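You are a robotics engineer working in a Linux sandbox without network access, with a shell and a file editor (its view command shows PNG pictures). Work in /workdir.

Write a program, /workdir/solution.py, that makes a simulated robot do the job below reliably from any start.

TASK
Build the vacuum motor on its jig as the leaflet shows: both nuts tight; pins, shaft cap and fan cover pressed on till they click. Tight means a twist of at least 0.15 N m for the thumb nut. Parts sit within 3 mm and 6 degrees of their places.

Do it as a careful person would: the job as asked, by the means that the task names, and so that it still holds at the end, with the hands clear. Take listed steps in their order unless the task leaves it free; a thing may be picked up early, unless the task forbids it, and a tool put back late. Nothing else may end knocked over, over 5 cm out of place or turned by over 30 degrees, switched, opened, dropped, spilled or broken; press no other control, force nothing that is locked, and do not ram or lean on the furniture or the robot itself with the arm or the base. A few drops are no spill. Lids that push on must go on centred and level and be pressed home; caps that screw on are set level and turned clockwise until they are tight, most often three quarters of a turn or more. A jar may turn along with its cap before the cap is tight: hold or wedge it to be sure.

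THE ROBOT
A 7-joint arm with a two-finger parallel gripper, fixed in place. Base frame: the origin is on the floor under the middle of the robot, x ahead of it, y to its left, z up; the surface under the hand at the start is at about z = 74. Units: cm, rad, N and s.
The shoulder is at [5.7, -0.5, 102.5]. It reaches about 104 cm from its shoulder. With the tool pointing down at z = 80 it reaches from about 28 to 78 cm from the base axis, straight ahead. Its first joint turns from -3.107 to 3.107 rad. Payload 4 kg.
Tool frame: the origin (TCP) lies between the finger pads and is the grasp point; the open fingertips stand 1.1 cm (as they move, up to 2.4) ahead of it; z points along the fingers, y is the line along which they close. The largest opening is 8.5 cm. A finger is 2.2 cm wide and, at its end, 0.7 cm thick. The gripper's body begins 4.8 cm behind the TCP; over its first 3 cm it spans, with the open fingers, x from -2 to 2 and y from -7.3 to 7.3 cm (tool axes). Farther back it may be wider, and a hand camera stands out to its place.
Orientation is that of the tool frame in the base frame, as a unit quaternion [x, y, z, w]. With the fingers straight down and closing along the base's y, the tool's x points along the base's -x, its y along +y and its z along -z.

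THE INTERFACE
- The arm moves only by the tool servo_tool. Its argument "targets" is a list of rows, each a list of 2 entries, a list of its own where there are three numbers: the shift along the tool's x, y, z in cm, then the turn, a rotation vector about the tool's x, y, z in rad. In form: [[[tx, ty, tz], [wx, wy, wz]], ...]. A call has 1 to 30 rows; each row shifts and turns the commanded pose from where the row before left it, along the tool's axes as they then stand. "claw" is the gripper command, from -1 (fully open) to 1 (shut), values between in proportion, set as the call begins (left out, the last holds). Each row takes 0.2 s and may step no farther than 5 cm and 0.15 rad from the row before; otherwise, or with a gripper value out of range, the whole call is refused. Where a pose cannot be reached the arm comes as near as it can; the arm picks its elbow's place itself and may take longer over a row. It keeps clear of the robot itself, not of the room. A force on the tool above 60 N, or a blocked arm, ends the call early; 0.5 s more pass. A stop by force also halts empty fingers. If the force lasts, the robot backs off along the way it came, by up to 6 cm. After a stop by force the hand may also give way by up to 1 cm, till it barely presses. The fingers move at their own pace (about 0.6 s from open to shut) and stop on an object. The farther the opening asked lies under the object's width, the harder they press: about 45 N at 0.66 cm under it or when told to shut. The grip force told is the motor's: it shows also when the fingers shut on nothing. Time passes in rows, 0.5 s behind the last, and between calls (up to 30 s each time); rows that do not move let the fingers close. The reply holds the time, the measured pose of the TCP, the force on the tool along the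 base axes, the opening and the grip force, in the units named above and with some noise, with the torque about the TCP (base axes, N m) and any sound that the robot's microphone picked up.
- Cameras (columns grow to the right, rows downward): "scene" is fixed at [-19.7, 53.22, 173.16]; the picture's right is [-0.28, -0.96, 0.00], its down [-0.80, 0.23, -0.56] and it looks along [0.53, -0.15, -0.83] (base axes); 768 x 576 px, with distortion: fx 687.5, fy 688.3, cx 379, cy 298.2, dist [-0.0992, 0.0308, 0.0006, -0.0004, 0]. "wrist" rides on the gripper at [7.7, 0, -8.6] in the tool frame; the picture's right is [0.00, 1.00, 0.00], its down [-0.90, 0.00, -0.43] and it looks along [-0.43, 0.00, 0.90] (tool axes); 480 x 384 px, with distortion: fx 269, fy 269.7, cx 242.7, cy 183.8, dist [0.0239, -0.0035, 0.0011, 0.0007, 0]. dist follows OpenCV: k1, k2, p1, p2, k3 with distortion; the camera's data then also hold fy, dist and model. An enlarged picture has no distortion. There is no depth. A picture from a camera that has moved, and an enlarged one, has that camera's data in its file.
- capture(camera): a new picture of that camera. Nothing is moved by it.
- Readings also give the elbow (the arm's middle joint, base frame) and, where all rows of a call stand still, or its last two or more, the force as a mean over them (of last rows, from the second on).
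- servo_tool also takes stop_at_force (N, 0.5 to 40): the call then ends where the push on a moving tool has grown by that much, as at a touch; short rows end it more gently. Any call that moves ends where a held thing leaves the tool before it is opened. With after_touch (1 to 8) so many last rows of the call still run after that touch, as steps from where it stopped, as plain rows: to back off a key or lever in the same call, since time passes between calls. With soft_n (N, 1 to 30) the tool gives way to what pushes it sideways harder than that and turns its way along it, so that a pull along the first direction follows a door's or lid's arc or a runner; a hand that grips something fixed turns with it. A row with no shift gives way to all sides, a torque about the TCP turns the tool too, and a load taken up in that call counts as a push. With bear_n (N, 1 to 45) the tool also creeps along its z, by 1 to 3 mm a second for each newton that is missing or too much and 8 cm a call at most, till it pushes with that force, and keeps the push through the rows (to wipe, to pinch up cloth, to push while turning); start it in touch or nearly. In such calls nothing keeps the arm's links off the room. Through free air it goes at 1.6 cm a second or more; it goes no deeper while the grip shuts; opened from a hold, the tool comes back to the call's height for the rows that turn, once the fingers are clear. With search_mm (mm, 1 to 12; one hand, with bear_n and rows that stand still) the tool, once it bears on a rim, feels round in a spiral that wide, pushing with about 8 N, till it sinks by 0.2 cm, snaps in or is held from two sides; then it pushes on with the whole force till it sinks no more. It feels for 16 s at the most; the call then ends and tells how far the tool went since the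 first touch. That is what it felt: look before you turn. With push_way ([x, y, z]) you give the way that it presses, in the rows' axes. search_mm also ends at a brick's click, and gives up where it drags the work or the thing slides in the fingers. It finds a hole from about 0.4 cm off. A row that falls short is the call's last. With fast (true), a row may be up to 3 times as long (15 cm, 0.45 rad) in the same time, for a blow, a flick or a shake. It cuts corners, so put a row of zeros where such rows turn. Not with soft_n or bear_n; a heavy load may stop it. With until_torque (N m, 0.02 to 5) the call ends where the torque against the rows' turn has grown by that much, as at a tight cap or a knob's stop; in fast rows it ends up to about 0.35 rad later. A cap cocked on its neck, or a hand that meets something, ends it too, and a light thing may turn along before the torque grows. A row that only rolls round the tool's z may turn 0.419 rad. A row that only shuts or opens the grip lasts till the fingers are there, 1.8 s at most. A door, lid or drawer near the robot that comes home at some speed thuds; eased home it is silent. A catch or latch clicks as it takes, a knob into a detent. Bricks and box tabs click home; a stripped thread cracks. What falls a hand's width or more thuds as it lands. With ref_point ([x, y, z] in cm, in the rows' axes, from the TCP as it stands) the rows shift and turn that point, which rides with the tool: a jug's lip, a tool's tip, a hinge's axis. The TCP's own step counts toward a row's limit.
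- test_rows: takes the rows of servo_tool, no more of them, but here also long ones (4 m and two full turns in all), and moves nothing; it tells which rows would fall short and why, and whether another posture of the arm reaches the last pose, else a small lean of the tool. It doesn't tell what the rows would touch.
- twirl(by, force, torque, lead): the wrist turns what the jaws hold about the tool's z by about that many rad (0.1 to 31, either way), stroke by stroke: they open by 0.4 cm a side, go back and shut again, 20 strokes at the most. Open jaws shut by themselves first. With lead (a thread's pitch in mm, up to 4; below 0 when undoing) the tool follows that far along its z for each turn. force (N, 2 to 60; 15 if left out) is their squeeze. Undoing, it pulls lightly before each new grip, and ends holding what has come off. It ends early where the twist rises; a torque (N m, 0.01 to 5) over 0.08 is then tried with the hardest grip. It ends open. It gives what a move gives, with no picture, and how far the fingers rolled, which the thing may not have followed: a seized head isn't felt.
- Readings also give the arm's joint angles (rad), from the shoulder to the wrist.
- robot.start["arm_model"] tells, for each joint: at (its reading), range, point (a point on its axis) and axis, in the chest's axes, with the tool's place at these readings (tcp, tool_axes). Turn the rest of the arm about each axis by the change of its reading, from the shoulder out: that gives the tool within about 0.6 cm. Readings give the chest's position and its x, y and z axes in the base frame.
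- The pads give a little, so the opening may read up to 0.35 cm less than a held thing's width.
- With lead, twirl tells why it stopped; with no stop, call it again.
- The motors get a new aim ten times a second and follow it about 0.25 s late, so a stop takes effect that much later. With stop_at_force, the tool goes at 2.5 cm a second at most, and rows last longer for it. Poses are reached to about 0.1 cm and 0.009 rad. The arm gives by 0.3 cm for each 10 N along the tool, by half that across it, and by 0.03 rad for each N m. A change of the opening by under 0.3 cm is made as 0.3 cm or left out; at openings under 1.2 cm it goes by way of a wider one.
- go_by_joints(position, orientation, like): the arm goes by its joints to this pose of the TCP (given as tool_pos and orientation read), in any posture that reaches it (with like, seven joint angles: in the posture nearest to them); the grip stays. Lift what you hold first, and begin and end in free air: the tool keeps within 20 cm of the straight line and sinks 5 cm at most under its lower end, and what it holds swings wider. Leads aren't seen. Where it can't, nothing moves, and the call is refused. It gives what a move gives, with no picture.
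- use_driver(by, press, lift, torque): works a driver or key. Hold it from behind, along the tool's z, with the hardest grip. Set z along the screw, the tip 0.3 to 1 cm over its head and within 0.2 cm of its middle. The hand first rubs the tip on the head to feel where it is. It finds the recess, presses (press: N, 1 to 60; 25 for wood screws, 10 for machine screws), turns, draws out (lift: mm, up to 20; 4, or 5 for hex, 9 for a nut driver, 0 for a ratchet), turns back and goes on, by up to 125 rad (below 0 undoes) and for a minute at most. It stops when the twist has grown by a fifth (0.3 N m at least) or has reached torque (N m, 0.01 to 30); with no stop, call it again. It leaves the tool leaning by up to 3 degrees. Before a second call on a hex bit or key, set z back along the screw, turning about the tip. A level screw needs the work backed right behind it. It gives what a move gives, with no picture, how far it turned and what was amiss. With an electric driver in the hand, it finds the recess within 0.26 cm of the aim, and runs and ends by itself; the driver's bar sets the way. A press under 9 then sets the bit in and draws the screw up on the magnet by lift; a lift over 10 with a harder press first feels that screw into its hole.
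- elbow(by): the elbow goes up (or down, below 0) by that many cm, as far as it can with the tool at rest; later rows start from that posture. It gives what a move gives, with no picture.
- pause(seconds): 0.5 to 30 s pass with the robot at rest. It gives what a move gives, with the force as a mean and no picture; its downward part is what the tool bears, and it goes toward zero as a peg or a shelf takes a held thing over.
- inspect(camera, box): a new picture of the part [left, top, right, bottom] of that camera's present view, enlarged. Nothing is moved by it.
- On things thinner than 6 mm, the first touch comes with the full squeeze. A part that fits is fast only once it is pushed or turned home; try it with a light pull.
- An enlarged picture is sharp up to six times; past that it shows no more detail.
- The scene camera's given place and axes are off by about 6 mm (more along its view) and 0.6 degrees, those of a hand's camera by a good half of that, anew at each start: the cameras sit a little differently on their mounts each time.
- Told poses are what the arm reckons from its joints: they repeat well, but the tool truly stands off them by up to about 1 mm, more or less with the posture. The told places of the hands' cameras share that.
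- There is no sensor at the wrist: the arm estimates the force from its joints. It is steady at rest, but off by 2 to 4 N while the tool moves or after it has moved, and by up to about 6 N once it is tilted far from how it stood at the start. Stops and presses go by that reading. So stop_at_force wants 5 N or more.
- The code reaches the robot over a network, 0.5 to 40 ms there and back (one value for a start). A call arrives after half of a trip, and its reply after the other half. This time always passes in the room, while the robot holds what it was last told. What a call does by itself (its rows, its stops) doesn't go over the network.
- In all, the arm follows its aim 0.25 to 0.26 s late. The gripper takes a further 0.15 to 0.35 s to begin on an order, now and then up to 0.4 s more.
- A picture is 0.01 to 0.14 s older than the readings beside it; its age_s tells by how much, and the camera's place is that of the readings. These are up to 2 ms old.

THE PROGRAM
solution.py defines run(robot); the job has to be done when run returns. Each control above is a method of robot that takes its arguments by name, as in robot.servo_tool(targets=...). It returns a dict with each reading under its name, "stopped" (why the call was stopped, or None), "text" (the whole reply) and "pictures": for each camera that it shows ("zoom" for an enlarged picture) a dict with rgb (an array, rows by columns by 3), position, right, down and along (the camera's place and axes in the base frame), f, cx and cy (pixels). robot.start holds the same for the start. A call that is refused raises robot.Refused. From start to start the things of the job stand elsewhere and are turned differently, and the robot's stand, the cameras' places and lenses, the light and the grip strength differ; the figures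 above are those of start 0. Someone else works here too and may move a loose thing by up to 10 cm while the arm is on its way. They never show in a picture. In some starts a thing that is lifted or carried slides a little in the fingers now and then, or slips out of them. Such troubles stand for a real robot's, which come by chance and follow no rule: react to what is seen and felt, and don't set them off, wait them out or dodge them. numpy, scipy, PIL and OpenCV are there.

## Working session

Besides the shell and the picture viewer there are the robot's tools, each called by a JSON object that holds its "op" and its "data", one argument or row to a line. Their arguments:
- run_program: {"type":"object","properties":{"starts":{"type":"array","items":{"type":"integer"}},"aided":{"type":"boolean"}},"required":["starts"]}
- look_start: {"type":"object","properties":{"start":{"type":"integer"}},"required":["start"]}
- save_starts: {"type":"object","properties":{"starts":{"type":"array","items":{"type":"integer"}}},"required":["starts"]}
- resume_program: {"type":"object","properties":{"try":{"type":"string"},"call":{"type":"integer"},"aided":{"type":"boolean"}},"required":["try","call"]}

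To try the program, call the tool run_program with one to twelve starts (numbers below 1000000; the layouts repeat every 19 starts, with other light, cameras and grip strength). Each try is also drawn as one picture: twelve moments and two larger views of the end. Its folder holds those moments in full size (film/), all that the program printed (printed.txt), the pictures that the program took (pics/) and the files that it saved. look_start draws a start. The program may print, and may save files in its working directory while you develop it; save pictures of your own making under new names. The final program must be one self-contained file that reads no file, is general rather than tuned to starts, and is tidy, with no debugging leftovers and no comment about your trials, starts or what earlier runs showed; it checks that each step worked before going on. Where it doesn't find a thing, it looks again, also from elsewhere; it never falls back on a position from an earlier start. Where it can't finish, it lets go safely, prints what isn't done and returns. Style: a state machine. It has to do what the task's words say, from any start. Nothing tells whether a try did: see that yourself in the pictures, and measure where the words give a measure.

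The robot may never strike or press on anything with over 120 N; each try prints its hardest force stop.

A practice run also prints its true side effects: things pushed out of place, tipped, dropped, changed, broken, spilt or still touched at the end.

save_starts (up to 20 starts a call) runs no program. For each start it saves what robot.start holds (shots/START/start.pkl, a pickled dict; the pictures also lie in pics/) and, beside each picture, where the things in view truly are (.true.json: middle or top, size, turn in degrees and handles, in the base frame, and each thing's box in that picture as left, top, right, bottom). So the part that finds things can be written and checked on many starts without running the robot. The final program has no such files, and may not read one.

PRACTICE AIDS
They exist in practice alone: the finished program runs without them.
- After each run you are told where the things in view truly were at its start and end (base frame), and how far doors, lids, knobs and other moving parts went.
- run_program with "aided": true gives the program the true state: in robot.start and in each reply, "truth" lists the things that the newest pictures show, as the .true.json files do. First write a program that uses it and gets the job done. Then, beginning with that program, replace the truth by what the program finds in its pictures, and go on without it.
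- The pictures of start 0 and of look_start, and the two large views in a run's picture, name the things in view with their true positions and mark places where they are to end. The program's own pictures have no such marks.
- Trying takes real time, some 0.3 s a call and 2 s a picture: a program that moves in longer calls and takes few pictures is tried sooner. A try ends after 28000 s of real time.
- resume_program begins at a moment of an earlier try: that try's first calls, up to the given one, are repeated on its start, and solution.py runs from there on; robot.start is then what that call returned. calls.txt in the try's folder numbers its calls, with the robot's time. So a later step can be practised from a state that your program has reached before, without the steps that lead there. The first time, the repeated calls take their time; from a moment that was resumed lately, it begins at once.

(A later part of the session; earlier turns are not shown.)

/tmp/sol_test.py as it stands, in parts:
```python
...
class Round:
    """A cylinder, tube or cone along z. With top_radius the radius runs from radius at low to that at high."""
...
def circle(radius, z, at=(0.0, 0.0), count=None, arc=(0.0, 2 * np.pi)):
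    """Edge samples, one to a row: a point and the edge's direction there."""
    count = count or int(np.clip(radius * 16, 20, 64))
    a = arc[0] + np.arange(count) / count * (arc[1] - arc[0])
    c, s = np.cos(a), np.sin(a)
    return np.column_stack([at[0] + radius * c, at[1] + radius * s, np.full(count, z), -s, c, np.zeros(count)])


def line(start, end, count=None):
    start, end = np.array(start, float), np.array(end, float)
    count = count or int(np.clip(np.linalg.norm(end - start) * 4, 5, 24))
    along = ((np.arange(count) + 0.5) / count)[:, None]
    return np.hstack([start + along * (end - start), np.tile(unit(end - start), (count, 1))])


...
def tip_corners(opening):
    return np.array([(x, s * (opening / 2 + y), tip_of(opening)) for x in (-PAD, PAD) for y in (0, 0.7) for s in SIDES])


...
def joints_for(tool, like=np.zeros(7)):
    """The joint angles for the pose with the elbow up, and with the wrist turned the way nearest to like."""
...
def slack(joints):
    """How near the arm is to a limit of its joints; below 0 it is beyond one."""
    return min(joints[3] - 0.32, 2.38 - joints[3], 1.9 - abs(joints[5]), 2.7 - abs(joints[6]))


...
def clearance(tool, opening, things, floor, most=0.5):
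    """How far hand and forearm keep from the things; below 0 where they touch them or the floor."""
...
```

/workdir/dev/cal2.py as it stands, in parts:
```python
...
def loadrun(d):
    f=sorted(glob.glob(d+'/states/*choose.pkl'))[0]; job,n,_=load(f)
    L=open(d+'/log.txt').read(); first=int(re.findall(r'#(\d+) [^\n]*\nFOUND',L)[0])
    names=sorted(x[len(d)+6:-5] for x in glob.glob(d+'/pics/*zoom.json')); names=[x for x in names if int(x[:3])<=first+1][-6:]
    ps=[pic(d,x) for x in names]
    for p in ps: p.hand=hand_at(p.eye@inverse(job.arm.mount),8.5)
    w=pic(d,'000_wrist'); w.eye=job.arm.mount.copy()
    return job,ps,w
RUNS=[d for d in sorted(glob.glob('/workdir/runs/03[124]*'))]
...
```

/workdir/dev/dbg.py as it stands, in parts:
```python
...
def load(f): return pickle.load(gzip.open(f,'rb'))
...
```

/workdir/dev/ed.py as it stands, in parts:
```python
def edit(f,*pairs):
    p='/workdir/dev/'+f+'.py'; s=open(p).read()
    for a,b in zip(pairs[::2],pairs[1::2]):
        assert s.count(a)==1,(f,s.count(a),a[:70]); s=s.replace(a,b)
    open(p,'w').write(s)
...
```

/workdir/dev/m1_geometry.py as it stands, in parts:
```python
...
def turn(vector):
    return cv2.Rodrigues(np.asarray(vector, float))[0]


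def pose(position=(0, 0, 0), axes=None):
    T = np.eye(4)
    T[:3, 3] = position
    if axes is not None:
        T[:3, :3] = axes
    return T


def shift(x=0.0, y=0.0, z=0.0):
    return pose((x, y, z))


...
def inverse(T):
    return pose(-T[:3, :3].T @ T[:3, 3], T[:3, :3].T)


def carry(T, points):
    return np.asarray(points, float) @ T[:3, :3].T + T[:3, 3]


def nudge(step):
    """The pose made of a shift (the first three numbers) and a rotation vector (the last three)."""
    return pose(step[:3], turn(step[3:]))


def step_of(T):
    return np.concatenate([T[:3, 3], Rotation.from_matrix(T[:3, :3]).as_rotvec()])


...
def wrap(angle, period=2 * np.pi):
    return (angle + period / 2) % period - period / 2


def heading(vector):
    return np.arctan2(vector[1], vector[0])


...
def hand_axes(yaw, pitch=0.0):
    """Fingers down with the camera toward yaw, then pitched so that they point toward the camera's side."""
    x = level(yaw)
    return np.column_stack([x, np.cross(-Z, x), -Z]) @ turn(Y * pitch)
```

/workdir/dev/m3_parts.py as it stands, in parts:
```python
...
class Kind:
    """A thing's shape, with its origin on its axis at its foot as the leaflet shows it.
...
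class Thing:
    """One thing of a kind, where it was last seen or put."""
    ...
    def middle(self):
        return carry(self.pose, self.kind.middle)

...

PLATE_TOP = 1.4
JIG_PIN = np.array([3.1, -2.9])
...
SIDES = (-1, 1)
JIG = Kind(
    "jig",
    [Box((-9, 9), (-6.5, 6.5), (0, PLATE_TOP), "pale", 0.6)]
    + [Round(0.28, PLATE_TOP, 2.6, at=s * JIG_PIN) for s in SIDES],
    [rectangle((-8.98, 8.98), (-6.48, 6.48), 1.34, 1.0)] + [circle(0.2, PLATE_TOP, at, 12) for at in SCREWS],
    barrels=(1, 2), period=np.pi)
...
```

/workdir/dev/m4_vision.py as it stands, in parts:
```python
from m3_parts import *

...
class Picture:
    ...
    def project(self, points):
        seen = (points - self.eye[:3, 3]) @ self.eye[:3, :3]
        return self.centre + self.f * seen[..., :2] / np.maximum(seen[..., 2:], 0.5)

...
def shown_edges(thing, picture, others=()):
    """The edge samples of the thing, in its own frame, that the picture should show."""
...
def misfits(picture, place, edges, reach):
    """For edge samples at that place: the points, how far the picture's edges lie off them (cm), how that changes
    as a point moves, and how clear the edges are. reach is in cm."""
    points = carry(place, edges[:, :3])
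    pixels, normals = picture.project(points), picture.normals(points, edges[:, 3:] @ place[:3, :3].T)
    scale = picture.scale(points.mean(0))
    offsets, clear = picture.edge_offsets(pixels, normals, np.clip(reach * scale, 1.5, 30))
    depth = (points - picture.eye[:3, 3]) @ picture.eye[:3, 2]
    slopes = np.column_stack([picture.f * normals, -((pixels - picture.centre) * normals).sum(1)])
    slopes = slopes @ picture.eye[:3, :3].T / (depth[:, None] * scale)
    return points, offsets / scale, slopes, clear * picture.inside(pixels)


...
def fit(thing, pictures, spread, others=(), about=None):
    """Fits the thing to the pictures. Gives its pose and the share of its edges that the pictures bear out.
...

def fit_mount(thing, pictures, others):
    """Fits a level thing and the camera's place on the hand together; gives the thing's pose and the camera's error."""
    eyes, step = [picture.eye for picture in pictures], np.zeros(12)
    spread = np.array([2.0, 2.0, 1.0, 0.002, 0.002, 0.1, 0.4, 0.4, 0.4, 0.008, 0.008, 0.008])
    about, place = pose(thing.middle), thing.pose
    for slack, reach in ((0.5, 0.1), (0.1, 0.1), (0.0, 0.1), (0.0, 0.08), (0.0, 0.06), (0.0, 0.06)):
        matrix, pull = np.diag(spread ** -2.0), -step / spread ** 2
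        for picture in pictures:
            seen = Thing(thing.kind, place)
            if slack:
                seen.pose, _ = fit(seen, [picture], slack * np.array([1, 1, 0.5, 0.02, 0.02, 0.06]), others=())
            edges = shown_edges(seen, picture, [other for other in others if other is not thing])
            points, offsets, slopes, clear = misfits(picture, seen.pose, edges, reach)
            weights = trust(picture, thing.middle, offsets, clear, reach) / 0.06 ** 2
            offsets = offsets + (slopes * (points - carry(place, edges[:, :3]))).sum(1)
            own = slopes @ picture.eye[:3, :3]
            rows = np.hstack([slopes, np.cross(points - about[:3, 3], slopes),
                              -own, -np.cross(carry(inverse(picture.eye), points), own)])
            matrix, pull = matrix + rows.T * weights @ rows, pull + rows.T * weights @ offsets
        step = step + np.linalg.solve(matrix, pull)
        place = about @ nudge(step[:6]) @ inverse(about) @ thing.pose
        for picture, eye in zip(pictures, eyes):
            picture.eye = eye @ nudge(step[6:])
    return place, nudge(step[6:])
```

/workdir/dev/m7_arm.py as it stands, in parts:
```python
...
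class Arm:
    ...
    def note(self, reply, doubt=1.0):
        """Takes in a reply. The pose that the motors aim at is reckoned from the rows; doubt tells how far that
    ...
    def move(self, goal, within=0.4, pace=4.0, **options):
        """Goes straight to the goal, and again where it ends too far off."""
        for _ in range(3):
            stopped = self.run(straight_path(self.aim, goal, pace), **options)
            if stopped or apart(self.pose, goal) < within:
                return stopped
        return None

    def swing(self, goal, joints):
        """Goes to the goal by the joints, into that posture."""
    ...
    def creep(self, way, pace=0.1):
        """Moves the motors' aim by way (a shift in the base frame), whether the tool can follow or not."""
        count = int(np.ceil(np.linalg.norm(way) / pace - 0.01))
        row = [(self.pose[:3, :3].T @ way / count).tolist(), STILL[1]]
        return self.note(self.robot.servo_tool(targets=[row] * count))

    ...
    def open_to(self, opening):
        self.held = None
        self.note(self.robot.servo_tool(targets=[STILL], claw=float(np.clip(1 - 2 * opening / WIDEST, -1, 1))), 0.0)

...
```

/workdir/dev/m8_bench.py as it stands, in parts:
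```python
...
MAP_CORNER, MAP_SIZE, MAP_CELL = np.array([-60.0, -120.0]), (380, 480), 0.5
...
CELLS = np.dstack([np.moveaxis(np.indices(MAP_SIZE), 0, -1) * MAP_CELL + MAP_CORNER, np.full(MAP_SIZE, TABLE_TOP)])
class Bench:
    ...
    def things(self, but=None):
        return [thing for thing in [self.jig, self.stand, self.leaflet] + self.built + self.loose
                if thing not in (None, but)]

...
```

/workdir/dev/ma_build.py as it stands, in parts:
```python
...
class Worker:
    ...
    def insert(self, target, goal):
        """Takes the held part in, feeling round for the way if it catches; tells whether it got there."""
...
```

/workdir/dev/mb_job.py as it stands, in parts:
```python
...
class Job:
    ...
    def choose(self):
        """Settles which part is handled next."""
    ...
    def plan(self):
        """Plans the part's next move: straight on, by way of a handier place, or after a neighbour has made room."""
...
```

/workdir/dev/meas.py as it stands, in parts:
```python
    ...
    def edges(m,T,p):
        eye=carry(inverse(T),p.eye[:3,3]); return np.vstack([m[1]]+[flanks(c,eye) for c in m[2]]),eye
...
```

View /tmp/v/f.png

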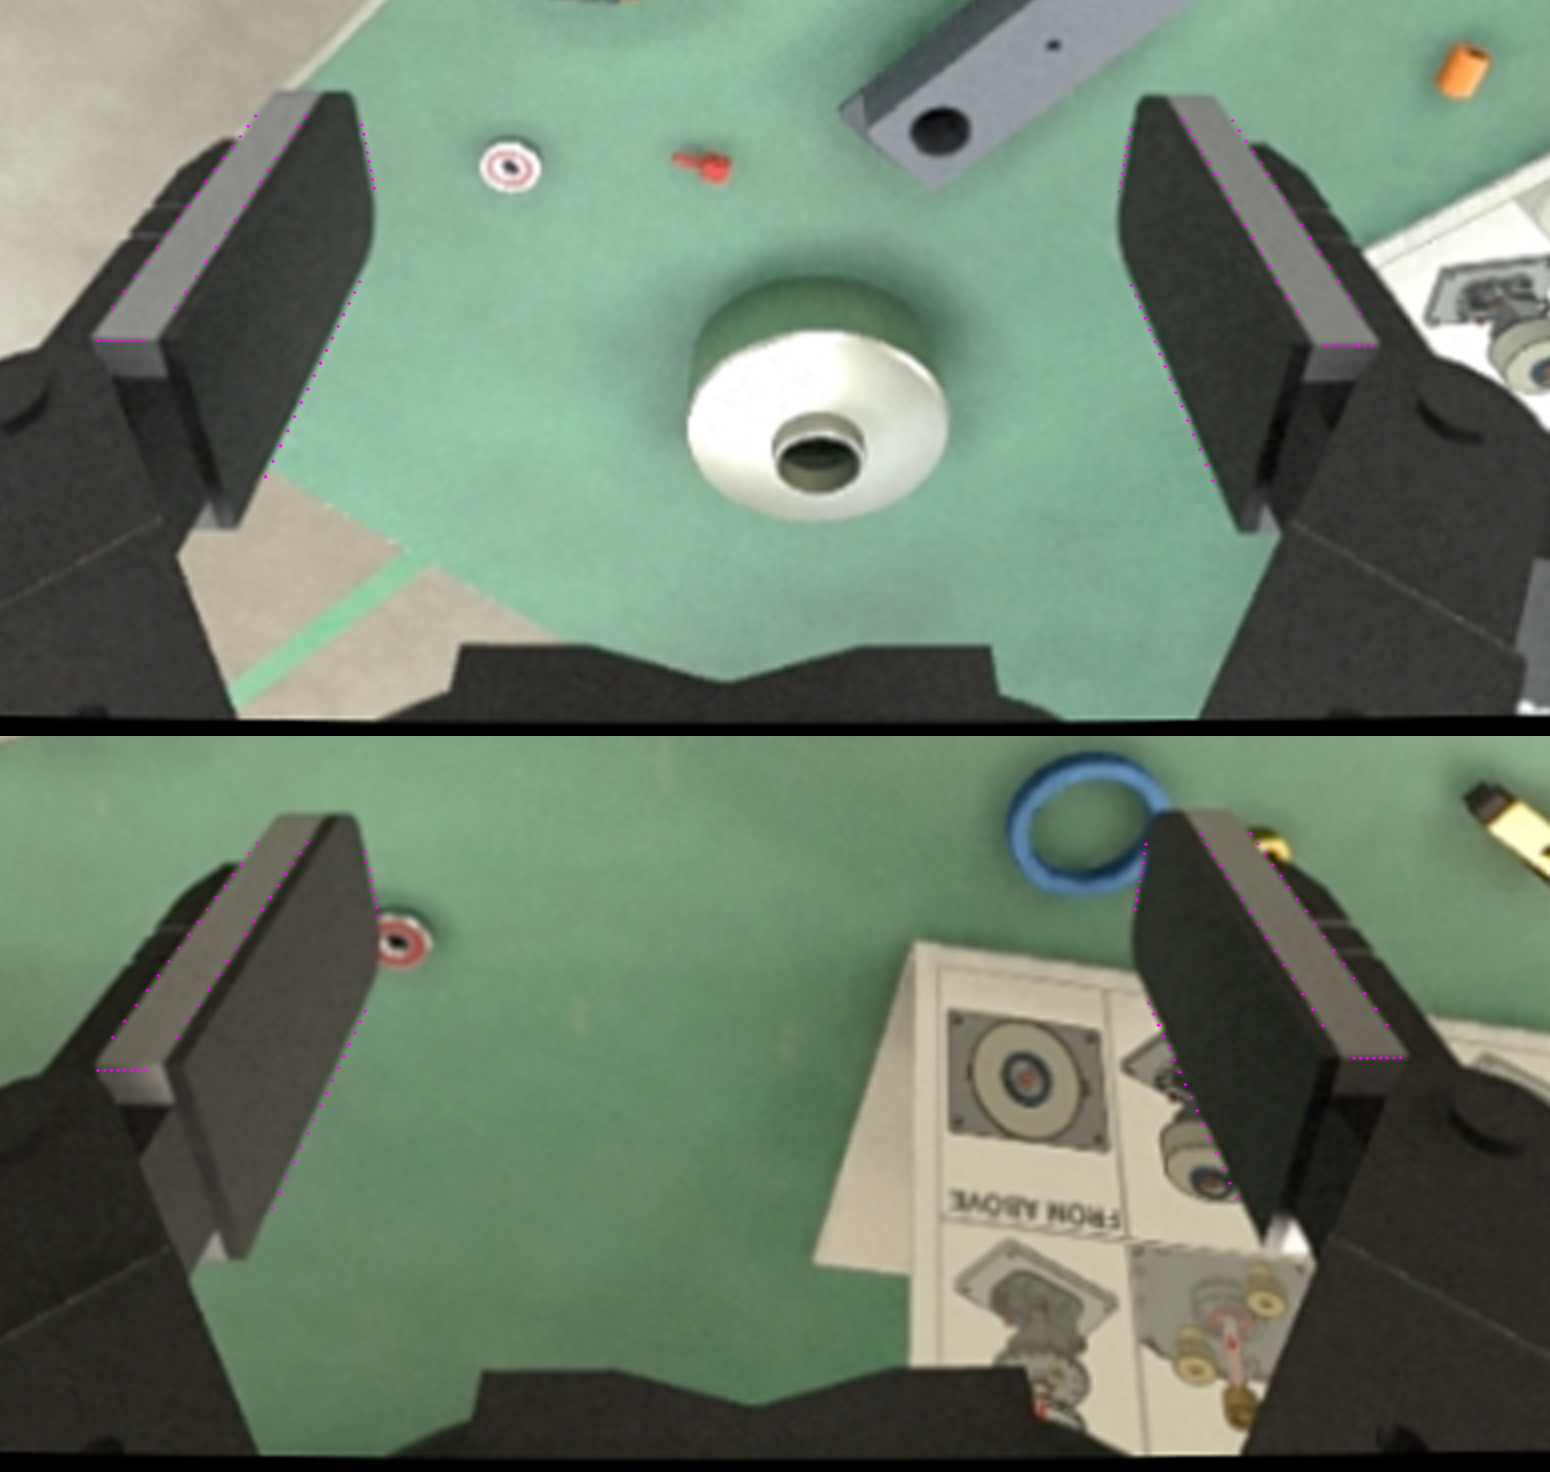

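```bash
cd /workdir/dev; cat ed.py; cat > /tmp/e1.py <<'E'
from ed import *
edit('m4_vision.py','''def fit_mount(thing, pictures, others):
    """Fits a level thing and the camera's place on the hand together; gives the thing's pose and the camera's error."""
    eyes, step = [picture.eye for picture in pictures], np.zeros(12)
    spread = np.array([2.0, 2.0, 1.0, 0.002, 0.002, 0.1, 0.4, 0.4, 0.4, 0.008, 0.008, 0.008])
    about, place = pose(thing.middle), thing.pose
''','''def fit_mount(thing, pictures, others, pivot):
    """Fits a level thing together with how the camera leans about the pivot, a point in the camera's axes.
    Gives the thing's pose and that lean."""
    eyes, step = [picture.eye for picture in pictures], np.zeros(8)
    spread = np.array([2.0, 2.0, 1.0, 0.002, 0.002, 0.1, 0.005, 0.005])
    about, place = pose(thing.middle), thing.pose
''','''            own = slopes @ picture.eye[:3, :3]
            rows = np.hstack([slopes, np.cross(points - about[:3, 3], slopes),
                              -own, -np.cross(carry(inverse(picture.eye), points), own)])
''','''            leaning = np.cross(slopes @ picture.eye[:3, :3], carry(inverse(picture.eye), points) - pivot)
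            rows = np.hstack([slopes, np.cross(points - about[:3, 3], slopes), leaning[:, :2]])
''','''        for picture, eye in zip(pictures, eyes):
            picture.eye = eye @ nudge(step[6:])
    return place, nudge(step[6:])''','''        lean = pose(pivot, turn([*step[6:], 0.0])) @ pose(-pivot)
        for picture, eye in zip(pictures, eyes):
            picture.eye = eye @ lean
    return place, lean''')
E
./py /tmp/e1.py; cat > /tmp/a3.py <<'E'
from cal2 import *
def fingers(t=1.01,g=4.26,x=1.1,far=1.1,back=3.75,out=.7,strip=.2):
    e=[]
    for s in SIDES:
        e+=[line((x,s*(g+out),t-.7),(x,s*(g+out),t-3.5),16),line((x,s*(g+strip),t-.7),(x,s*(g+strip),t-3.5),16),
            line((-far,s*g,t-.7),(-far,s*g,t-3.3),16),line((-.5,s*g,t),(.5,s*g,t),8),line((x,s*(g+.25),t-back),(x,s*(g+.65),t-back),8)]
    return Kind('f',[Box((0,.1),(0,.1),(0,.1))],e)
data=[loadrun(d) for d in RUNS]
def test(**k):
  out=[];res=[]
  for d,(job,ps,w) in zip(RUNS,data):
    mount=job.arm.mount; w.eye=mount
    f=Thing(fingers(**k),np.eye(4)); ab=pose((0,0,-.5),mount[:3,:3])
    T,b=V.fit(f,[w],(.4,.4,.4,0,0,.01),about=ab)
    T,b=V.fit(Thing(f.kind,T),[w],(.1,.1,.2,0,0,.01),about=ab)
    pts,off,sl,cl=misfits(w,T,f.kind.edges,.1); res.append([float(np.median(off[a:b])) for a,b in ((0,16),(16,32),(32,48),(48,56),(56,64),(64,80),(80,96),(96,112),(112,120),(120,128))])
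    err=inverse(mount)@inverse(T)@mount
    eyes=[p.eye for p in ps]
    for p in ps: p.eye=p.eye@err
    pivot=carry(inverse(mount@err),(0,0,-.5))
    jig=Thing(JIG,job.bench.jig.pose)
    place,lean=V.fit_mount(jig,ps,[t for t in job.bench.things() if t is not job.bench.jig],pivot)
    # scatter of single views
    sc=np.array([step_of(inverse(place)@V.fit(Thing(JIG,place),[p],(.2,.2,0,0,0,.01),job.bench.loose)[0])[:2] for p in ps])
    for p,e in zip(ps,eyes): p.eye=e
    out.append([place[2,3],wrap(np.degrees(heading(place[:3,0])),45),*step_of(err@lean),np.sqrt((sc**2).mean()),b])
  out=np.array(out); print(k); print(out); print('mean',out.mean(0),'\nsd',out.std(0),'\nres',np.mean(res,0))
test()
test(g=4.25,out=.7,strip=.17,far=1.1,t=1.05)
E
./py /tmp/a3.py
```

```text
def edit(f,*pairs):
    p='/workdir/dev/'+f+'.py'; s=open(p).read()
    for a,b in zip(pairs[::2],pairs[1::2]):
        assert s.count(a)==1,(f,s.count(a),a[:70]); s=s.replace(a,b)
    open(p,'w').write(s)
def cut(f,a,b,new):
    p='/workdir/dev/'+f+'.py'; s=open(p).read(); assert s.count(a)==1,(f,s.count(a),a); i=s.index(a); j=s.index(b,i+1) if b else len(s)
    open(p,'w').write(s[:i]+new+s[j:])Traceback (most recent call last):
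  File "/tmp/e1.py", line 2, in <module>
    edit('m4_vision.py','''def fit_mount(thing, pictures, others):
    ~~~~^^^^^^^^^^^^^^^^^^^^^^^^^^^^^^^^^^^^^^^^^^^^^^^^^^^^^^^^^^
        """Fits a level thing and the camera's place on the hand together; gives the thing's pose and the camera's error."""
        ^^^^^^^^^^^^^^^^^^^^^^^^^^^^^^^^^^^^^^^^^^^^^^^^^^^^^^^^^^^^^^^^^^^^^^^^^^^^^^^^^^^^^^^^^^^^^^^^^^^^^^^^^^^^^^^^^^^^
    ...<18 lines>...
                picture.eye = eye @ lean
                ^^^^^^^^^^^^^^^^^^^^^^^^
        return place, lean''')
        ^^^^^^^^^^^^^^^^^^^^^^
  File "/workdir/dev/ed.py", line 2, in edit
    p='/workdir/dev/'+f+'.py'; s=open(p).read()
                                 ~~~~^^^
FileNotFoundError: [Errno 2] No such file or directory: '/workdir/dev/m4_vision.py.py'
Traceback (most recent call last):
  File "/tmp/a3.py", line 28, in <module>
    test()
    ~~~~^^
  File "/tmp/a3.py", line 22, in test
    place,lean=V.fit_mount(jig,ps,[t for t in job.bench.things() if t is not job.bench.jig],pivot)
               ~~~~~~~~~~~^^^^^^^^^^^^^^^^^^^^^^^^^^^^^^^^^^^^^^^^^^^^^^^^^^^^^^^^^^^^^^^^^^^^^^^^
TypeError: fit_mount() takes 3 positional arguments but 4 were given
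```

```bash
cd /workdir/dev; sed -i "s/'m4_vision.py'/'m4_vision'/" /tmp/e1.py; ./py /tmp/e1.py; ./py /tmp/a3.py
```

```text
/workdir/dev/m4_vision.py:128: RuntimeWarning: Mean of empty slice.
  scale = picture.scale(points.mean(0))
numpy/_core/_methods.py:136: RuntimeWarning: invalid value encountered in divide
  ret = um.true_divide(
Traceback (most recent call last):
  File "/tmp/a3.py", line 28, in <module>
    test()
    ~~~~^^
  File "/tmp/a3.py", line 22, in test
    place,lean=V.fit_mount(jig,ps,[t for t in job.bench.things() if t is not job.bench.jig],pivot)
               ~~~~~~~~~~~^^^^^^^^^^^^^^^^^^^^^^^^^^^^^^^^^^^^^^^^^^^^^^^^^^^^^^^^^^^^^^^^^^^^^^^^
  File "/workdir/dev/m4_vision.py", line 228, in fit_mount
    points, offsets, slopes, clear = misfits(picture, seen.pose, edges, reach)
                                     ~~~~~~~^^^^^^^^^^^^^^^^^^^^^^^^^^^^^^^^^^
  File "/workdir/dev/m4_vision.py", line 129, in misfits
    offsets, clear = picture.edge_offsets(pixels, normals, np.clip(reach * scale, 1.5, 30))
                     ~~~~~~~~~~~~~~~~~~~~^^^^^^^^^^^^^^^^^^^^^^^^^^^^^^^^^^^^^^^^^^^^^^^^^^
  File "/workdir/dev/m4_vision.py", line 84, in edge_offsets
    count = int(np.ceil(reach)) + 2
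            ~~~^^^^^^^^^^^^^^^^
ValueError: cannot convert float NaN to integer
```

```bash
cd /workdir/dev; cat > /tmp/a4.py <<'E'
from cal2 import *
for d in RUNS:
    job,ps,w=loadrun(d)
    print(d[14:],[len(shown_edges(job.bench.jig,p,job.bench.things())) for p in ps],[int(p.f) for p in ps])
E
./py /tmp/a4.py; ls ../runs/034_start24/pics | grep json | tail -n +25 | head -14 | tr '\n' ' '; grep -B8 -m1 FOUND ../runs/034_start24/log.txt | cut -c1-60
```

```text
031_start0 [0, 0, 0, 3, 144, 184] [521, 521, 521, 521, 519, 497]
031_start5 [0, 0, 0, 0, 0, 144] [521, 521, 521, 521, 521, 458]
032_start19 [0, 0, 0, 10, 144, 184] [521, 521, 521, 521, 518, 499]
032_start20 [0, 0, 0, 0, 0, 0] [521, 521, 521, 521, 521, 521]
032_start21 [0, 0, 0, 0, 144, 184] [521, 521, 521, 521, 482, 514]
032_start22 [0, 0, 0, 0, 0, 0] [521, 521, 521, 521, 521, 521]
034_start23 [0, 144, 0, 144, 184, 144] [521, 521, 521, 484, 515, 540]
034_start24 [0, 0, 0, 144, 184, 164] [521, 521, 521, 454, 573, 481]
034_start25 [0, 82, 0, 144, 184, 164] [521, 521, 521, 523, 499, 614]
034_start26 [0, 159, 0, 144, 184, 144] [521, 521, 521, 471, 529, 515]
034_start40 [0, 140, 0, 144, 184, 150] [521, 521, 521, 488, 513, 545]
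040_zoom.json 042_zoom.json 043_zoom.json 046_zoom.json 049_zoom.json 052_zoom.json 055_zoom.json 058_zoom.json 060_zoom.json 063_zoom.json 067_zoom.json 072_zoom.json 075_zoom.json 083_zoom.json #39 servo 25  t 53.1 [55.67, 27.79, 94.04] F [0.3, 0.1, 0.4]
#41 go_by 0 {'like': [0.04, 0.75, -0.26, 1.41, -0.38, 1.2, 2
#42 go_by 0 {'like': [-0.06, 0.68, 0.0, 1.74, -0.9, 1.04, 2.
#44 go_by 0 {'like': [0.61, 0.3, 0.0, 2.0, 0.0, 0.44, -0.0]}
#46 go_by 0 {'like': [0.6, 0.51, -0.0, 1.56, 0.01, 0.91, -0.
#47 go_by 0 {'like': [0.61, 0.72, 0.0, 1.12, -0.0, 1.36, -0.
#49 servo 13  t 72.1 [39.37, 37.12, 89.31] F [1.6, -0.6, -0.
#51 go_by 0 {'like': [0.82, 0.76, 0.0, 1.1, 0.23, 1.37, -1.9
FOUND [('fan bracket', [71.0, 73.9, 75.4], np.float64(1.0)),
```

```bash
cd /workdir/dev; python - <<'E'
from ed import *
edit('cal2',"names=[x for x in names if int(x[:3])<=first+1][-6:]","fs=[json.load(open(f'{d}/pics/{x}.json'))['f'] for x in names]; k=[i for i in range(3,len(fs)) if fs[i]!=fs[2]][0]; names=names[k:k+6]")
edit('m4_vision','''    points = carry(place, edges[:, :3])
    pixels, normals = picture.project(points), picture.normals(points, edges[:, 3:] @ place[:3, :3].T)
    scale = picture.scale(points.mean(0))
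''','''    points = carry(place, edges[:, :3])
    if not len(points):
        return points, np.zeros(0), points, np.zeros(0)
    pixels, normals = picture.project(points), picture.normals(points, edges[:, 3:] @ place[:3, :3].T)
    scale = picture.scale(points.mean(0))
''')
E
./py /tmp/a4.py | head -4;  ./py /tmp/a3.py
```

```text
031_start0 [0, 0, 0, 0, 0, 0] [521, 521, 521, 521, 521, 521]
031_start5 [0, 0, 0, 0, 0, 0] [521, 521, 521, 521, 521, 521]
032_start19 [84, 56, 0, 0, 0, 0] [521, 521, 521, 521, 521, 521]
032_start20 [0, 43, 0, 0, 0, 0] [521, 521, 521, 521, 521, 521]
{}
[[74.066 -0.023  0.286  0.338 -0.107  0.    -0.    -0.004  0.     0.9  ]
 [74.139 -0.346  0.215  0.526  0.066  0.     0.     0.007  0.     0.763]
 [74.132 -0.283 -0.171  0.103 -0.149 -0.001 -0.001 -0.003  0.003  0.893]
 [74.27  -0.161  0.322 -0.206 -0.261 -0.    -0.001  0.003  0.002  0.861]
 [74.059 -0.288  0.007  0.043  0.251  0.    -0.    -0.     0.     0.904]
 [74.08  -0.03  -0.112 -0.035  0.323  0.    -0.    -0.003  0.     0.889]
 [74.081  0.801  0.049  0.177 -0.254  0.    -0.     0.     0.     0.83 ]
 [74.134  0.03   0.269 -0.35  -0.649  0.    -0.003 -0.002  0.015  0.887]
 [74.048 -0.321 -0.213  0.075 -0.193  0.    -0.    -0.005  0.     0.897]
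 [74.144 -0.597 -0.08   0.284  0.111  0.    -0.    -0.001  0.     0.896]
 [74.037 -0.13   0.379  0.059 -0.574  0.     0.     0.003  0.     0.88 ]]
mean [74.108 -0.123  0.086  0.092 -0.13  -0.    -0.    -0.001  0.002  0.873] 
sd [0.063 0.339 0.205 0.233 0.294 0.    0.001 0.004 0.004 0.04 ] 
res [-0.003  0.025 -0.033  0.025 -0.008  0.002 -0.026  0.033 -0.022  0.005]
{'g': 4.25, 'out': 0.7, 'strip': 0.17, 'far': 1.1, 't': 1.05}
[[74.066 -0.023  0.284  0.335 -0.032  0.    -0.    -0.004  0.     0.88 ]
 [74.139 -0.346  0.213  0.522  0.141  0.     0.     0.008  0.     0.756]
 [74.054 -0.289 -0.17   0.102 -0.07  -0.001 -0.001 -0.003  0.003  0.89 ]
 [74.482 -0.252  0.325 -0.214 -0.197 -0.001 -0.001  0.003  0.013  0.852]
 [74.059 -0.288  0.003  0.039  0.318  0.     0.    -0.     0.     0.89 ]
 [74.08  -0.03  -0.111 -0.045  0.377  0.    -0.    -0.003  0.     0.892]
 [74.081  0.801  0.064  0.168 -0.198  0.    -0.     0.001  0.     0.839]
 [74.057  0.029  0.267 -0.338 -0.564  0.001 -0.003 -0.002  0.014  0.882]
 [74.048 -0.321 -0.214  0.072 -0.118  0.    -0.    -0.005  0.     0.892]
 [74.144 -0.597 -0.076  0.275  0.171  0.    -0.    -0.001  0.     0.893]
 [74.037 -0.13   0.378  0.046 -0.526  0.     0.     0.003  0.     0.878]]
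mean [74.113 -0.132  0.088  0.088 -0.063 -0.    -0.    -0.     0.003  0.868] 
sd [0.121 0.341 0.204 0.231 0.292 0.    0.001 0.004 0.005 0.039] 
res [ 0.004  0.004 -0.031  0.024 -0.007 -0.005 -0.004  0.032 -0.022  0.005]
```

```bash
cd /workdir/dev; sed -i 's/if fs\[i\]!=fs\[2\]/if abs(fs[i]-521.5)>1.2/' cal2.py; ./py /tmp/a4.py | head -11;  ./py /tmp/a3.py
```

```text
031_start0 [144, 184, 158, 184, 184, 144] [519, 497, 664, 617, 501, 488]
031_start5 [144, 184, 164, 164, 184, 144] [458, 570, 482, 481, 578, 451]
032_start19 [144, 184, 164, 170, 184, 144] [518, 499, 664, 617, 497, 486]
032_start20 [144, 184, 164, 166, 184, 144] [531, 501, 622, 623, 508, 470]
032_start21 [144, 184, 162, 184, 184, 144] [482, 514, 542, 545, 533, 449]
032_start22 [144, 181, 164, 184, 184, 144] [513, 501, 589, 597, 516, 462]
034_start23 [144, 184, 144, 184, 184, 144] [484, 515, 540, 545, 538, 448]
034_start24 [144, 184, 164, 164, 184, 144] [454, 573, 481, 481, 573, 449]
034_start25 [144, 184, 164, 184, 184, 144] [523, 499, 614, 623, 512, 469]
034_start26 [144, 184, 144, 184, 184, 144] [471, 529, 515, 517, 551, 445]
034_start40 [144, 184, 150, 184, 184, 144] [488, 513, 545, 549, 533, 449]
{}
[[74.146 -0.084  0.255  0.369 -0.117  0.003  0.003 -0.004  0.026  0.9  ]
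 [74.113 -0.265  0.146  0.426  0.093 -0.009  0.007  0.007  0.056  0.763]
 [74.086 -0.252 -0.222  0.124 -0.155  0.001  0.003 -0.003  0.018  0.893]
 [74.169 -0.022  0.29  -0.129 -0.288  0.007  0.002  0.003  0.029  0.861]
 [74.17  -0.096 -0.001  0.073  0.242  0.003  0.001 -0.     0.028  0.904]
 [74.152  0.138 -0.065 -0.094  0.342 -0.006 -0.005 -0.003  0.018  0.889]
 [74.116  0.088  0.074  0.089 -0.227 -0.008 -0.002  0.     0.033  0.83 ]
 [74.088  0.005  0.263 -0.336 -0.653  0.001 -0.002 -0.002  0.033  0.887]
 [74.155 -0.014 -0.261  0.133 -0.21   0.005  0.004 -0.005  0.03   0.897]
 [74.203  0.148 -0.08   0.26   0.118 -0.002  0.    -0.001  0.034  0.896]
 [74.146  0.01   0.395  0.052 -0.571 -0.001 -0.001  0.003  0.034  0.88 ]]
mean [74.14  -0.031  0.072  0.088 -0.13  -0.001  0.001 -0.001  0.031  0.873] 
sd [0.034 0.131 0.207 0.21  0.299 0.005 0.003 0.004 0.01  0.04 ] 
res [-0.003  0.025 -0.033  0.025 -0.008  0.002 -0.026  0.033 -0.022  0.005]
{'g': 4.25, 'out': 0.7, 'strip': 0.17, 'far': 1.1, 't': 1.05}
[[74.095 -0.083  0.25   0.369 -0.043  0.003  0.003 -0.004  0.017  0.88 ]
 [74.065 -0.281  0.142  0.429  0.167 -0.009  0.007  0.008  0.064  0.756]
 [74.043 -0.258 -0.218  0.13  -0.078  0.002  0.003 -0.003  0.02   0.89 ]
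 [74.126 -0.025  0.289 -0.132 -0.225  0.007  0.002  0.003  0.019  0.852]
 [74.123 -0.087 -0.007  0.071  0.307  0.003  0.001 -0.     0.02   0.89 ]
 [74.112  0.136 -0.064 -0.103  0.396 -0.006 -0.005 -0.003  0.01   0.892]
 [74.072  0.048  0.101  0.082 -0.172 -0.008 -0.003  0.001  0.034  0.839]
 [74.023  0.012  0.263 -0.324 -0.569  0.002 -0.002 -0.002  0.02   0.882]
 [74.107 -0.019 -0.261  0.133 -0.136  0.006  0.004 -0.005  0.018  0.892]
 [74.156  0.135 -0.07   0.251  0.178 -0.002 -0.001 -0.001  0.028  0.893]
 [74.104  0.017  0.391  0.04  -0.523 -0.001 -0.001  0.003  0.026  0.878]]
mean [74.093 -0.037  0.074  0.086 -0.063 -0.     0.001 -0.     0.025  0.868] 
sd [0.037 0.13  0.205 0.21  0.297 0.005 0.003 0.004 0.014 0.039] 
res [ 0.004  0.004 -0.031  0.024 -0.007 -0.005 -0.004  0.032 -0.022  0.005]
```

```bash
cd /workdir/dev; python - <<'E'
from ed import *
edit('m3_parts','PLATE_TOP = 1.4','PLATE_TOP = 1.5','Round(0.28, PLATE_TOP, 2.6, at','Round(0.28, PLATE_TOP, 2.7, at','(-6.48, 6.48), 1.34, 1.0)','(-6.48, 6.48), 1.44, 1.0)')
E
sed -i '/^test(/d' /tmp/a3.py; cat >> /tmp/a3.py <<'E'
test(g=4.28,out=.67,strip=.14,far=1.1,t=1.05)
test(g=4.27,out=.67,strip=.15,far=1.08,t=1.03)
E
./py /tmp/a3.py | grep -v "^ *\[\[\?7[34]"
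```

```text
{'g': 4.28, 'out': 0.67, 'strip': 0.14, 'far': 1.1, 't': 1.05}
mean [73.999 -0.035  0.074  0.084 -0.072 -0.     0.001 -0.     0.025  0.866] 
sd [0.034 0.124 0.207 0.211 0.299 0.005 0.003 0.003 0.013 0.032] 
res [ 0.001  0.001 -0.006  0.002 -0.003 -0.002 -0.002  0.008 -0.     0.002]
{'g': 4.27, 'out': 0.67, 'strip': 0.15, 'far': 1.08, 't': 1.03}
mean [74.007 -0.039  0.074  0.101 -0.08   0.     0.001 -0.     0.026  0.871] 
sd [0.034 0.126 0.207 0.21  0.298 0.005 0.003 0.003 0.012 0.033] 
res [-0.003  0.005 -0.003  0.007 -0.005  0.001 -0.007  0.005 -0.004  0.004]
```

```bash
cd /workdir
cat > solution.py <<'E'
import sys; sys.path.insert(0,'/workdir/dev')
from dbg import *
def run(robot):
    arm=Arm(robot); arm.picture(); arm.open_to(2.5)
    p=np.array([27.,50.,74.]); b=heading(p-SHOULDER)
    for pitch in (0,45,30):
        A=hand_axes(b,np.radians(pitch)); low=(tip_corners(2.5)@A.T)[:,2].min(); T=pose(p-Z*low,A)
        arm.swing(shift(z=15)@T,joints_for(T)); arm.move(shift(z=3)@T); arm.move(shift(z=.5)@T,pace=.5); arm.picture(); out=[]
        for k in range(8):
            arm.creep(-Z*.15,.15); r=arm.note(robot.pause(seconds=.5)); out.append('%.2f/%.2f:%.1f'%(arm.pose[2,3]-T[2,3],arm.told[2,3]-T[2,3],r['wrist_force'][2]))
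            if r['wrist_force'][2]>12: break
        print(pitch,arm.opening,*out); arm.move(shift(z=15)@T)
E
```

```text
(no output)
```

{"op": "run_program", "data": {
  "starts": [19,0]
}}

```text
start 19: the program ran to its end; ended at 66 s after 55 calls; force stops 3, the hardest at 79 N; side effects: none; picture: runs/035_start19/film.png
truly, at the start (base frame, cm): end frame middle [25.2, 42.9, 79.8], turned -14.0 degrees; wound stator middle [13.8, 56.0, 76.3], turned -139.0 degrees; wound rotor middle [55.9, 0.4, 76.0], turned -8.0 degrees; fan bracket middle [23.1, 70.0, 75.5], turned -80.0 degrees; shaft spacer middle [35.6, 48.5, 74.5], turned -54.0 degrees; fan impeller middle [40.8, 56.9, 75.0], turned -44.0 degrees; flanged collar middle [48.6, 22.7, 74.5], turned -15.0 degrees; inlet seal middle [54.6, 43.1, 74.5], turned 122.0 degrees; motor bearing middle [35.4, 21.6, 74.4], turned 52.0 degrees; brush holder middle [29.1, 31.4, 74.7], turned 56.0 degrees; motor bearing middle [67.5, -3.2, 74.4], turned 170.0 degrees; brush holder middle [48.9, 46.7, 74.7], turned -140.0 degrees; shaft cap middle [62.3, 38.0, 74.7], turned 169.0 degrees; fan cover middle [80.7, 10.7, 76.7], turned -14.0 degrees; lock pin middle [67.4, 5.3, 74.6], turned -107.0 degrees; lock pin middle [54.7, 48.3, 74.6], turned 79.0 degrees
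truly, at the end (base frame, cm): end frame middle [25.2, 43.3, 79.8], turned -12.0 degrees; wound stator middle [13.8, 56.0, 76.3], turned -139.0 degrees; wound rotor middle [55.9, 0.4, 76.0], turned -8.0 degrees; fan bracket middle [23.1, 70.0, 75.5], turned -80.0 degrees; shaft spacer middle [35.6, 48.5, 74.5], turned -54.0 degrees; fan impeller middle [40.8, 56.9, 75.0], turned -44.0 degrees; flanged collar middle [48.6, 22.7, 74.5], turned -15.0 degrees; inlet seal middle [54.6, 43.1, 74.5], turned 122.0 degrees; motor bearing middle [35.4, 21.6, 74.4], turned 52.0 degrees; brush holder middle [29.1, 31.4, 74.7], turned 56.0 degrees; motor bearing middle [67.5, -3.2, 74.4], turned 170.0 degrees; brush holder middle [48.9, 46.7, 74.7], turned -140.0 degrees; shaft cap middle [62.3, 38.0, 74.7], turned 169.0 degrees; fan cover middle [80.7, 10.7, 76.7], turned -14.0 degrees; lock pin middle [67.4, 5.3, 74.6], turned -107.0 degrees; lock pin middle [54.7, 48.3, 74.6], turned 79.0 degrees
0 2.48 0.88/0.90:10.6 0.88/0.90:12.4
45 2.48 6.57/6.55:2.9 6.57/6.55:6.0 6.56/6.54:6.8 6.55/6.53:8.4 6.51/6.49:11.5 6.50/6.48:12.7
30 2.48 2.30/2.26:-0.2 2.24/2.20:1.1 2.16/2.12:1.9 2.08/2.04:2.9 1.98/1.94:4.1 1.90/1.86:4.2 1.80/1.76:4.9 1.69/1.65:5.8

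start 0: the program ran to its end; ended at 58 s after 45 calls; force stops 4, the hardest at 91 N; side effects: none; picture: runs/035_start0/film.png
truly, at the start (base frame, cm): end frame middle [25.2, 42.9, 79.8], turned -14.0 degrees; wound stator middle [13.8, 56.0, 76.3], turned -139.0 degrees; wound rotor middle [55.9, 0.4, 76.0], turned -8.0 degrees; fan bracket middle [23.2, 70.0, 75.5], turned -80.0 degrees; shaft spacer middle [35.6, 48.5, 74.5], turned -54.0 degrees; fan impeller middle [40.8, 56.9, 75.0], turned -44.0 degrees; flanged collar middle [48.6, 22.7, 74.5], turned -15.0 degrees; inlet seal middle [54.6, 43.1, 74.5], turned 122.0 degrees; motor bearing middle [35.4, 21.6, 74.4], turned 52.0 degrees; brush holder middle [29.1, 31.4, 74.7], turned 56.0 degrees; motor bearing middle [67.5, -3.2, 74.4], turned 170.0 degrees; brush holder middle [48.9, 46.7, 74.7], turned -140.0 degrees; shaft cap middle [62.3, 38.0, 74.7], turned 169.0 degrees; fan cover middle [80.7, 10.7, 76.7], turned -14.0 degrees; lock pin middle [67.4, 5.3, 74.6], turned -108.0 degrees; lock pin middle [54.7, 48.3, 74.6], turned 79.0 degrees
truly, at the end (base frame, cm): end frame middle [24.3, 41.0, 79.8], turned -14.0 degrees; wound stator middle [13.8, 56.0, 76.3], turned -139.0 degrees; fan bracket middle [23.2, 70.0, 75.5], turned -80.0 degrees; shaft spacer middle [35.6, 48.5, 74.5], turned -54.0 degrees; fan impeller middle [40.8, 56.9, 75.0], turned -44.0 degrees; inlet seal middle [54.6, 43.1, 74.5], turned 122.0 degrees; motor bearing middle [35.4, 21.6, 74.4], turned 52.0 degrees; brush holder middle [29.1, 31.4, 74.7], turned 56.0 degrees; brush holder middle [48.9, 46.7, 74.7], turned -140.0 degrees; shaft cap middle [62.3, 38.0, 74.7], turned 169.0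 degrees; fan cover middle [80.7, 10.7, 76.7], turned -14.0 degrees; lock pin middle [67.4, 5.3, 74.6], turned -108.0 degrees; lock pin middle [54.7, 48.3, 74.6], turned 79.0 degrees; thumb nut middle [45.4, 14.1, 74.9], turned 79.0 degrees
0 2.44 0.96/0.95:23.5
45 2.44 6.34/6.27:6.6 6.35/6.28:7.5 6.37/6.30:11.0 6.37/6.30:15.1
30 2.44 1.05/1.01:3.2 1.04/1.00:5.1 1.04/1.00:6.6 1.03/0.99:10.0 1.03/0.99:11.5 1.02/0.98:14.6
```

```bash
cd /workdir/dev; cat > /tmp/a5.py <<'E'
from dbg import *
import glob
job,n,_=load(sorted(glob.glob('/workdir/runs/032_start19/states/*choose.pkl'))[0]); b=job.bench
best=[]
for x in range(10,80,2):
  for y in range(-20,70,2):
    p=np.array([x,y,74.]); i=((p[:2]-MAP_CORNER)/MAP_CELL).astype(int)
    if not b.table[i[0]-6:i[0]+6,i[1]-6:i[1]+6].all() or not 45<np.linalg.norm((p-SHOULDER)[:2])<68: continue
    g=9
    for pitch in (0,45):
        A=hand_axes(heading(p-SHOULDER),np.radians(pitch)); low=(tip_corners(2.5)@A.T)[:,2].min(); T=pose(p-Z*low+Z*.2,A)
        g=min(g,clearance(T,2.5,b.things(),73,9) if slack(joints_for(T))>0 else 0)
    best.append((round(g,1),x,y))
print(sorted(best)[-5:])
E
./py /tmp/a5.py
```

```text
[(np.float64(2.2), 70, -10), (np.float64(2.4), 70, -12), (np.float64(2.9), 72, -10), (np.float64(3.2), 72, -12), (np.float64(4.1), 72, -14)]
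```

```bash
cd /workdir; sed -i 's/p=np.array(\[27.,50.,74.\])/p=np.array([71.5,-13.,74.])/; s/arm.move(shift(z=3)@T); arm.move(shift(z=.5)@T,pace=.5)/arm.move(shift(z=3)@T,stop_at_force=10); arm.move(shift(z=.5)@T,pace=.5,stop_at_force=10)/' solution.py; cat solution.py
```

```text
import sys; sys.path.insert(0,'/workdir/dev')
from dbg import *
def run(robot):
    arm=Arm(robot); arm.picture(); arm.open_to(2.5)
    p=np.array([71.5,-13.,74.]); b=heading(p-SHOULDER)
    for pitch in (0,45,30):
        A=hand_axes(b,np.radians(pitch)); low=(tip_corners(2.5)@A.T)[:,2].min(); T=pose(p-Z*low,A)
        arm.swing(shift(z=15)@T,joints_for(T)); arm.move(shift(z=3)@T,stop_at_force=10); arm.move(shift(z=.5)@T,pace=.5,stop_at_force=10); arm.picture(); out=[]
        for k in range(8):
            arm.creep(-Z*.15,.15); r=arm.note(robot.pause(seconds=.5)); out.append('%.2f/%.2f:%.1f'%(arm.pose[2,3]-T[2,3],arm.told[2,3]-T[2,3],r['wrist_force'][2]))
            if r['wrist_force'][2]>12: break
        print(pitch,arm.opening,*out); arm.move(shift(z=15)@T)
```

{"op": "run_program", "data": {
  "starts": [19]
}}

```text
start 19: the program ran to its end; ended at 87 s after 68 calls; force stops 0; side effects: none; picture: runs/036_start19/film.png
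truly, at the start (base frame, cm): end frame middle [25.2, 42.9, 79.8], turned -14.0 degrees; wound stator middle [13.8, 56.0, 76.3], turned -139.0 degrees; wound rotor middle [55.9, 0.4, 76.0], turned -8.0 degrees; fan bracket middle [23.1, 70.0, 75.5], turned -80.0 degrees; shaft spacer middle [35.6, 48.5, 74.5], turned -54.0 degrees; fan impeller middle [40.8, 56.9, 75.0], turned -44.0 degrees; flanged collar middle [48.6, 22.7, 74.5], turned -15.0 degrees; inlet seal middle [54.6, 43.1, 74.5], turned 122.0 degrees; motor bearing middle [35.4, 21.6, 74.4], turned 52.0 degrees; brush holder middle [29.1, 31.4, 74.7], turned 56.0 degrees; motor bearing middle [67.5, -3.2, 74.4], turned 170.0 degrees; brush holder middle [48.9, 46.7, 74.7], turned -140.0 degrees; shaft cap middle [62.3, 38.0, 74.7], turned 169.0 degrees; fan cover middle [80.7, 10.7, 76.7], turned -14.0 degrees; lock pin middle [67.4, 5.3, 74.6], turned -107.0 degrees; lock pin middle [54.7, 48.3, 74.6], turned 79.0 degrees
truly, at the end (base frame, cm): end frame middle [25.2, 42.9, 79.8], turned -14.0 degrees; wound stator middle [13.8, 56.0, 76.3], turned -139.0 degrees; wound rotor middle [55.9, 0.4, 76.0], turned -8.0 degrees; fan bracket middle [23.1, 70.0, 75.5], turned -80.0 degrees; shaft spacer middle [35.6, 48.5, 74.5], turned -54.0 degrees; flanged collar middle [48.6, 22.7, 74.5], turned -15.0 degrees; motor bearing middle [35.4, 21.6, 74.4], turned 52.0 degrees; brush holder middle [29.1, 31.4, 74.7], turned 56.0 degrees; motor bearing middle [67.5, -3.2, 74.4], turned 170.0 degrees; fan cover middle [80.7, 10.7, 76.7], turned -14.0 degrees; lock pin middle [67.4, 5.3, 74.6], turned -107.0 degrees; thumb nut middle [50.4, 11.0, 74.9], turned -92.0 degrees; thumb nut middle [45.4, 14.1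, 74.9], turned 79.0 degrees
0 2.48 0.38/0.41:1.3 0.19/0.22:1.5 0.08/0.11:1.5 -0.10/-0.07:1.9 -0.11/-0.08:4.0 -0.11/-0.08:6.8 -0.11/-0.08:8.3 -0.11/-0.08:11.0
45 2.48 0.41/0.37:1.4 0.30/0.26:1.4 0.12/0.08:1.5 -0.02/-0.06:1.4 -0.08/-0.12:3.8 -0.09/-0.13:5.9 -0.09/-0.13:7.4 -0.09/-0.13:10.3
30 2.48 0.43/0.41:1.1 0.23/0.21:1.1 0.11/0.09:1.2 -0.07/-0.09:2.0 -0.07/-0.09:4.8 -0.07/-0.09:6.4 -0.08/-0.10:7.8 -0.08/-0.10:10.5
```

```bash
cd /workdir/dev; ls ../runs/034_start26/states | head -8; ls ../runs/034_start40/states | tail -8;  python sm.py 034 40 -v | tail -22 | cut -c1-140; cat > top.py <<'E'
from dbg import *
def topview(b,centre,half=16,px=30,extra=()):
    n=int(2*half*px); im=np.full((n,n,3),255,np.uint8)
    uv=lambda p:np.column_stack([(centre[1]-p[:,1])*px+n/2,(centre[0]-p[:,0])*px+n/2]).astype(int)
    for u in uv(CELLS[b.table]): cv2.circle(im,tuple(map(int,u)),1,(180,230,180),-1)
    for t in list(b.things())+list(extra):
        s=t.skin
        for u,z in zip(uv(s),s[:,2]): cv2.circle(im,tuple(map(int,u)),2,(int(np.clip((z-74)*20,0,255)),0,200 if t in b.loose else 0),-1)
        cv2.putText(im,t.kind.name,tuple(map(int,uv(t.middle[None])[0])),0,.5,(0,120,0),1)
    return im
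E
cat > /tmp/a6.py <<'E'
from top import *
import glob
ims=[]
for r in ('034_start26','034_start40'):
    job,n,_=load(sorted(glob.glob('/workdir/runs/%s/states/*plan.pkl'%r))[-1]); b=job.bench
    print(r,job.part.kind.name,job.part.middle,job.part.pose[:3,2]); ims.append(topview(b,job.part.middle,px=24))
cv2.imwrite('/tmp/v/f.png',np.hstack(ims))
E
./py /tmp/a6.py
```

```text
0051_choose.pkl
0053_plan.pkl
0053_recover.pkl
0054_choose.pkl
0056_plan.pkl
0056_recover.pkl
0057_choose.pkl
0059_plan.pkl
0288_recover.pkl
0289_choose.pkl
0291_plan.pkl
0291_recover.pkl
0292_choose.pkl
0294_plan.pkl
0294_recover.pkl
0295_give_up.pkl
#150 CHECK stator h 0.01 aside 0.10 tilt 0.027 accept
#155 rotor -> socket cost 2.01 w 3.96 tilts 45 45 [ 73.1 -10.7 76. ] [74.4 4.8 74.4] cpu 0.2
#181 CHECK stand h 0.03 aside 0.03 tilt 0.000 plan
#181 rotor -> rotor cost 0.06 w 0.80 tilts 0 0 [74.5 4.8 81.3] [56.9 24.4 75.9] cpu 0.3
#198 rotor: the rotor doesn't go in
#211 CHECK rotor h 0.07 aside 0.23 tilt 0.019 accept
#213 brush holder -> mat cost 2.72 w 5.80 tilts 0 0 [66.3 27.4 74.7] [30.3 49.9 74. ] cpu 7.3
#216 first brush holder: the brush holder doesn't show under the fingers
#221 search first brush holder] brush holder 
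#224 FOUND [('brush holder', [61.7, 34.6, 74.7], np.float64(1.0))] missing [] cpu 1.1
#227 brush holder -> first brush holder cost 0.92 w 2.00 tilts 0 0 [61.6 34.5 74.7] [60.3 21.1 77.8] cpu 0.2
#247 CHECK first brush holder h -0.03 aside 0.10 tilt 0.003 accept
#249 brush holder -> second brush holder cost 1.37 w 2.00 tilts 15 15 [54.5 7. 74.7] [53.6 27.7 77.8] cpu 0.1
#270 CHECK second brush holder h -0.05 aside 0.09 tilt 0.008 accept
#275 first lock pin: there is no way to move the lock pin
#278 first lock pin: there is no way to move the lock pin
#281 first lock pin: there is no way to move the lock pin
#284 first lock pin: there is no way to move the lock pin
#287 first lock pin: there is no way to move the lock pin
#290 first lock pin: there is no way to move the lock pin
#293 first lock pin: there is no way to move the lock pin
#296 Not done: first lock pin, second lock pin, fan bracket, upper bearing, first thumb nut, second thumb nut, 
034_start26 shaft cap [70.551 21.12  74.871] [ 0.783 -0.623 -0.   ]
034_start40 lock pin [68.901  5.507 74.617] [-0.568  0.823  0.   ]
```

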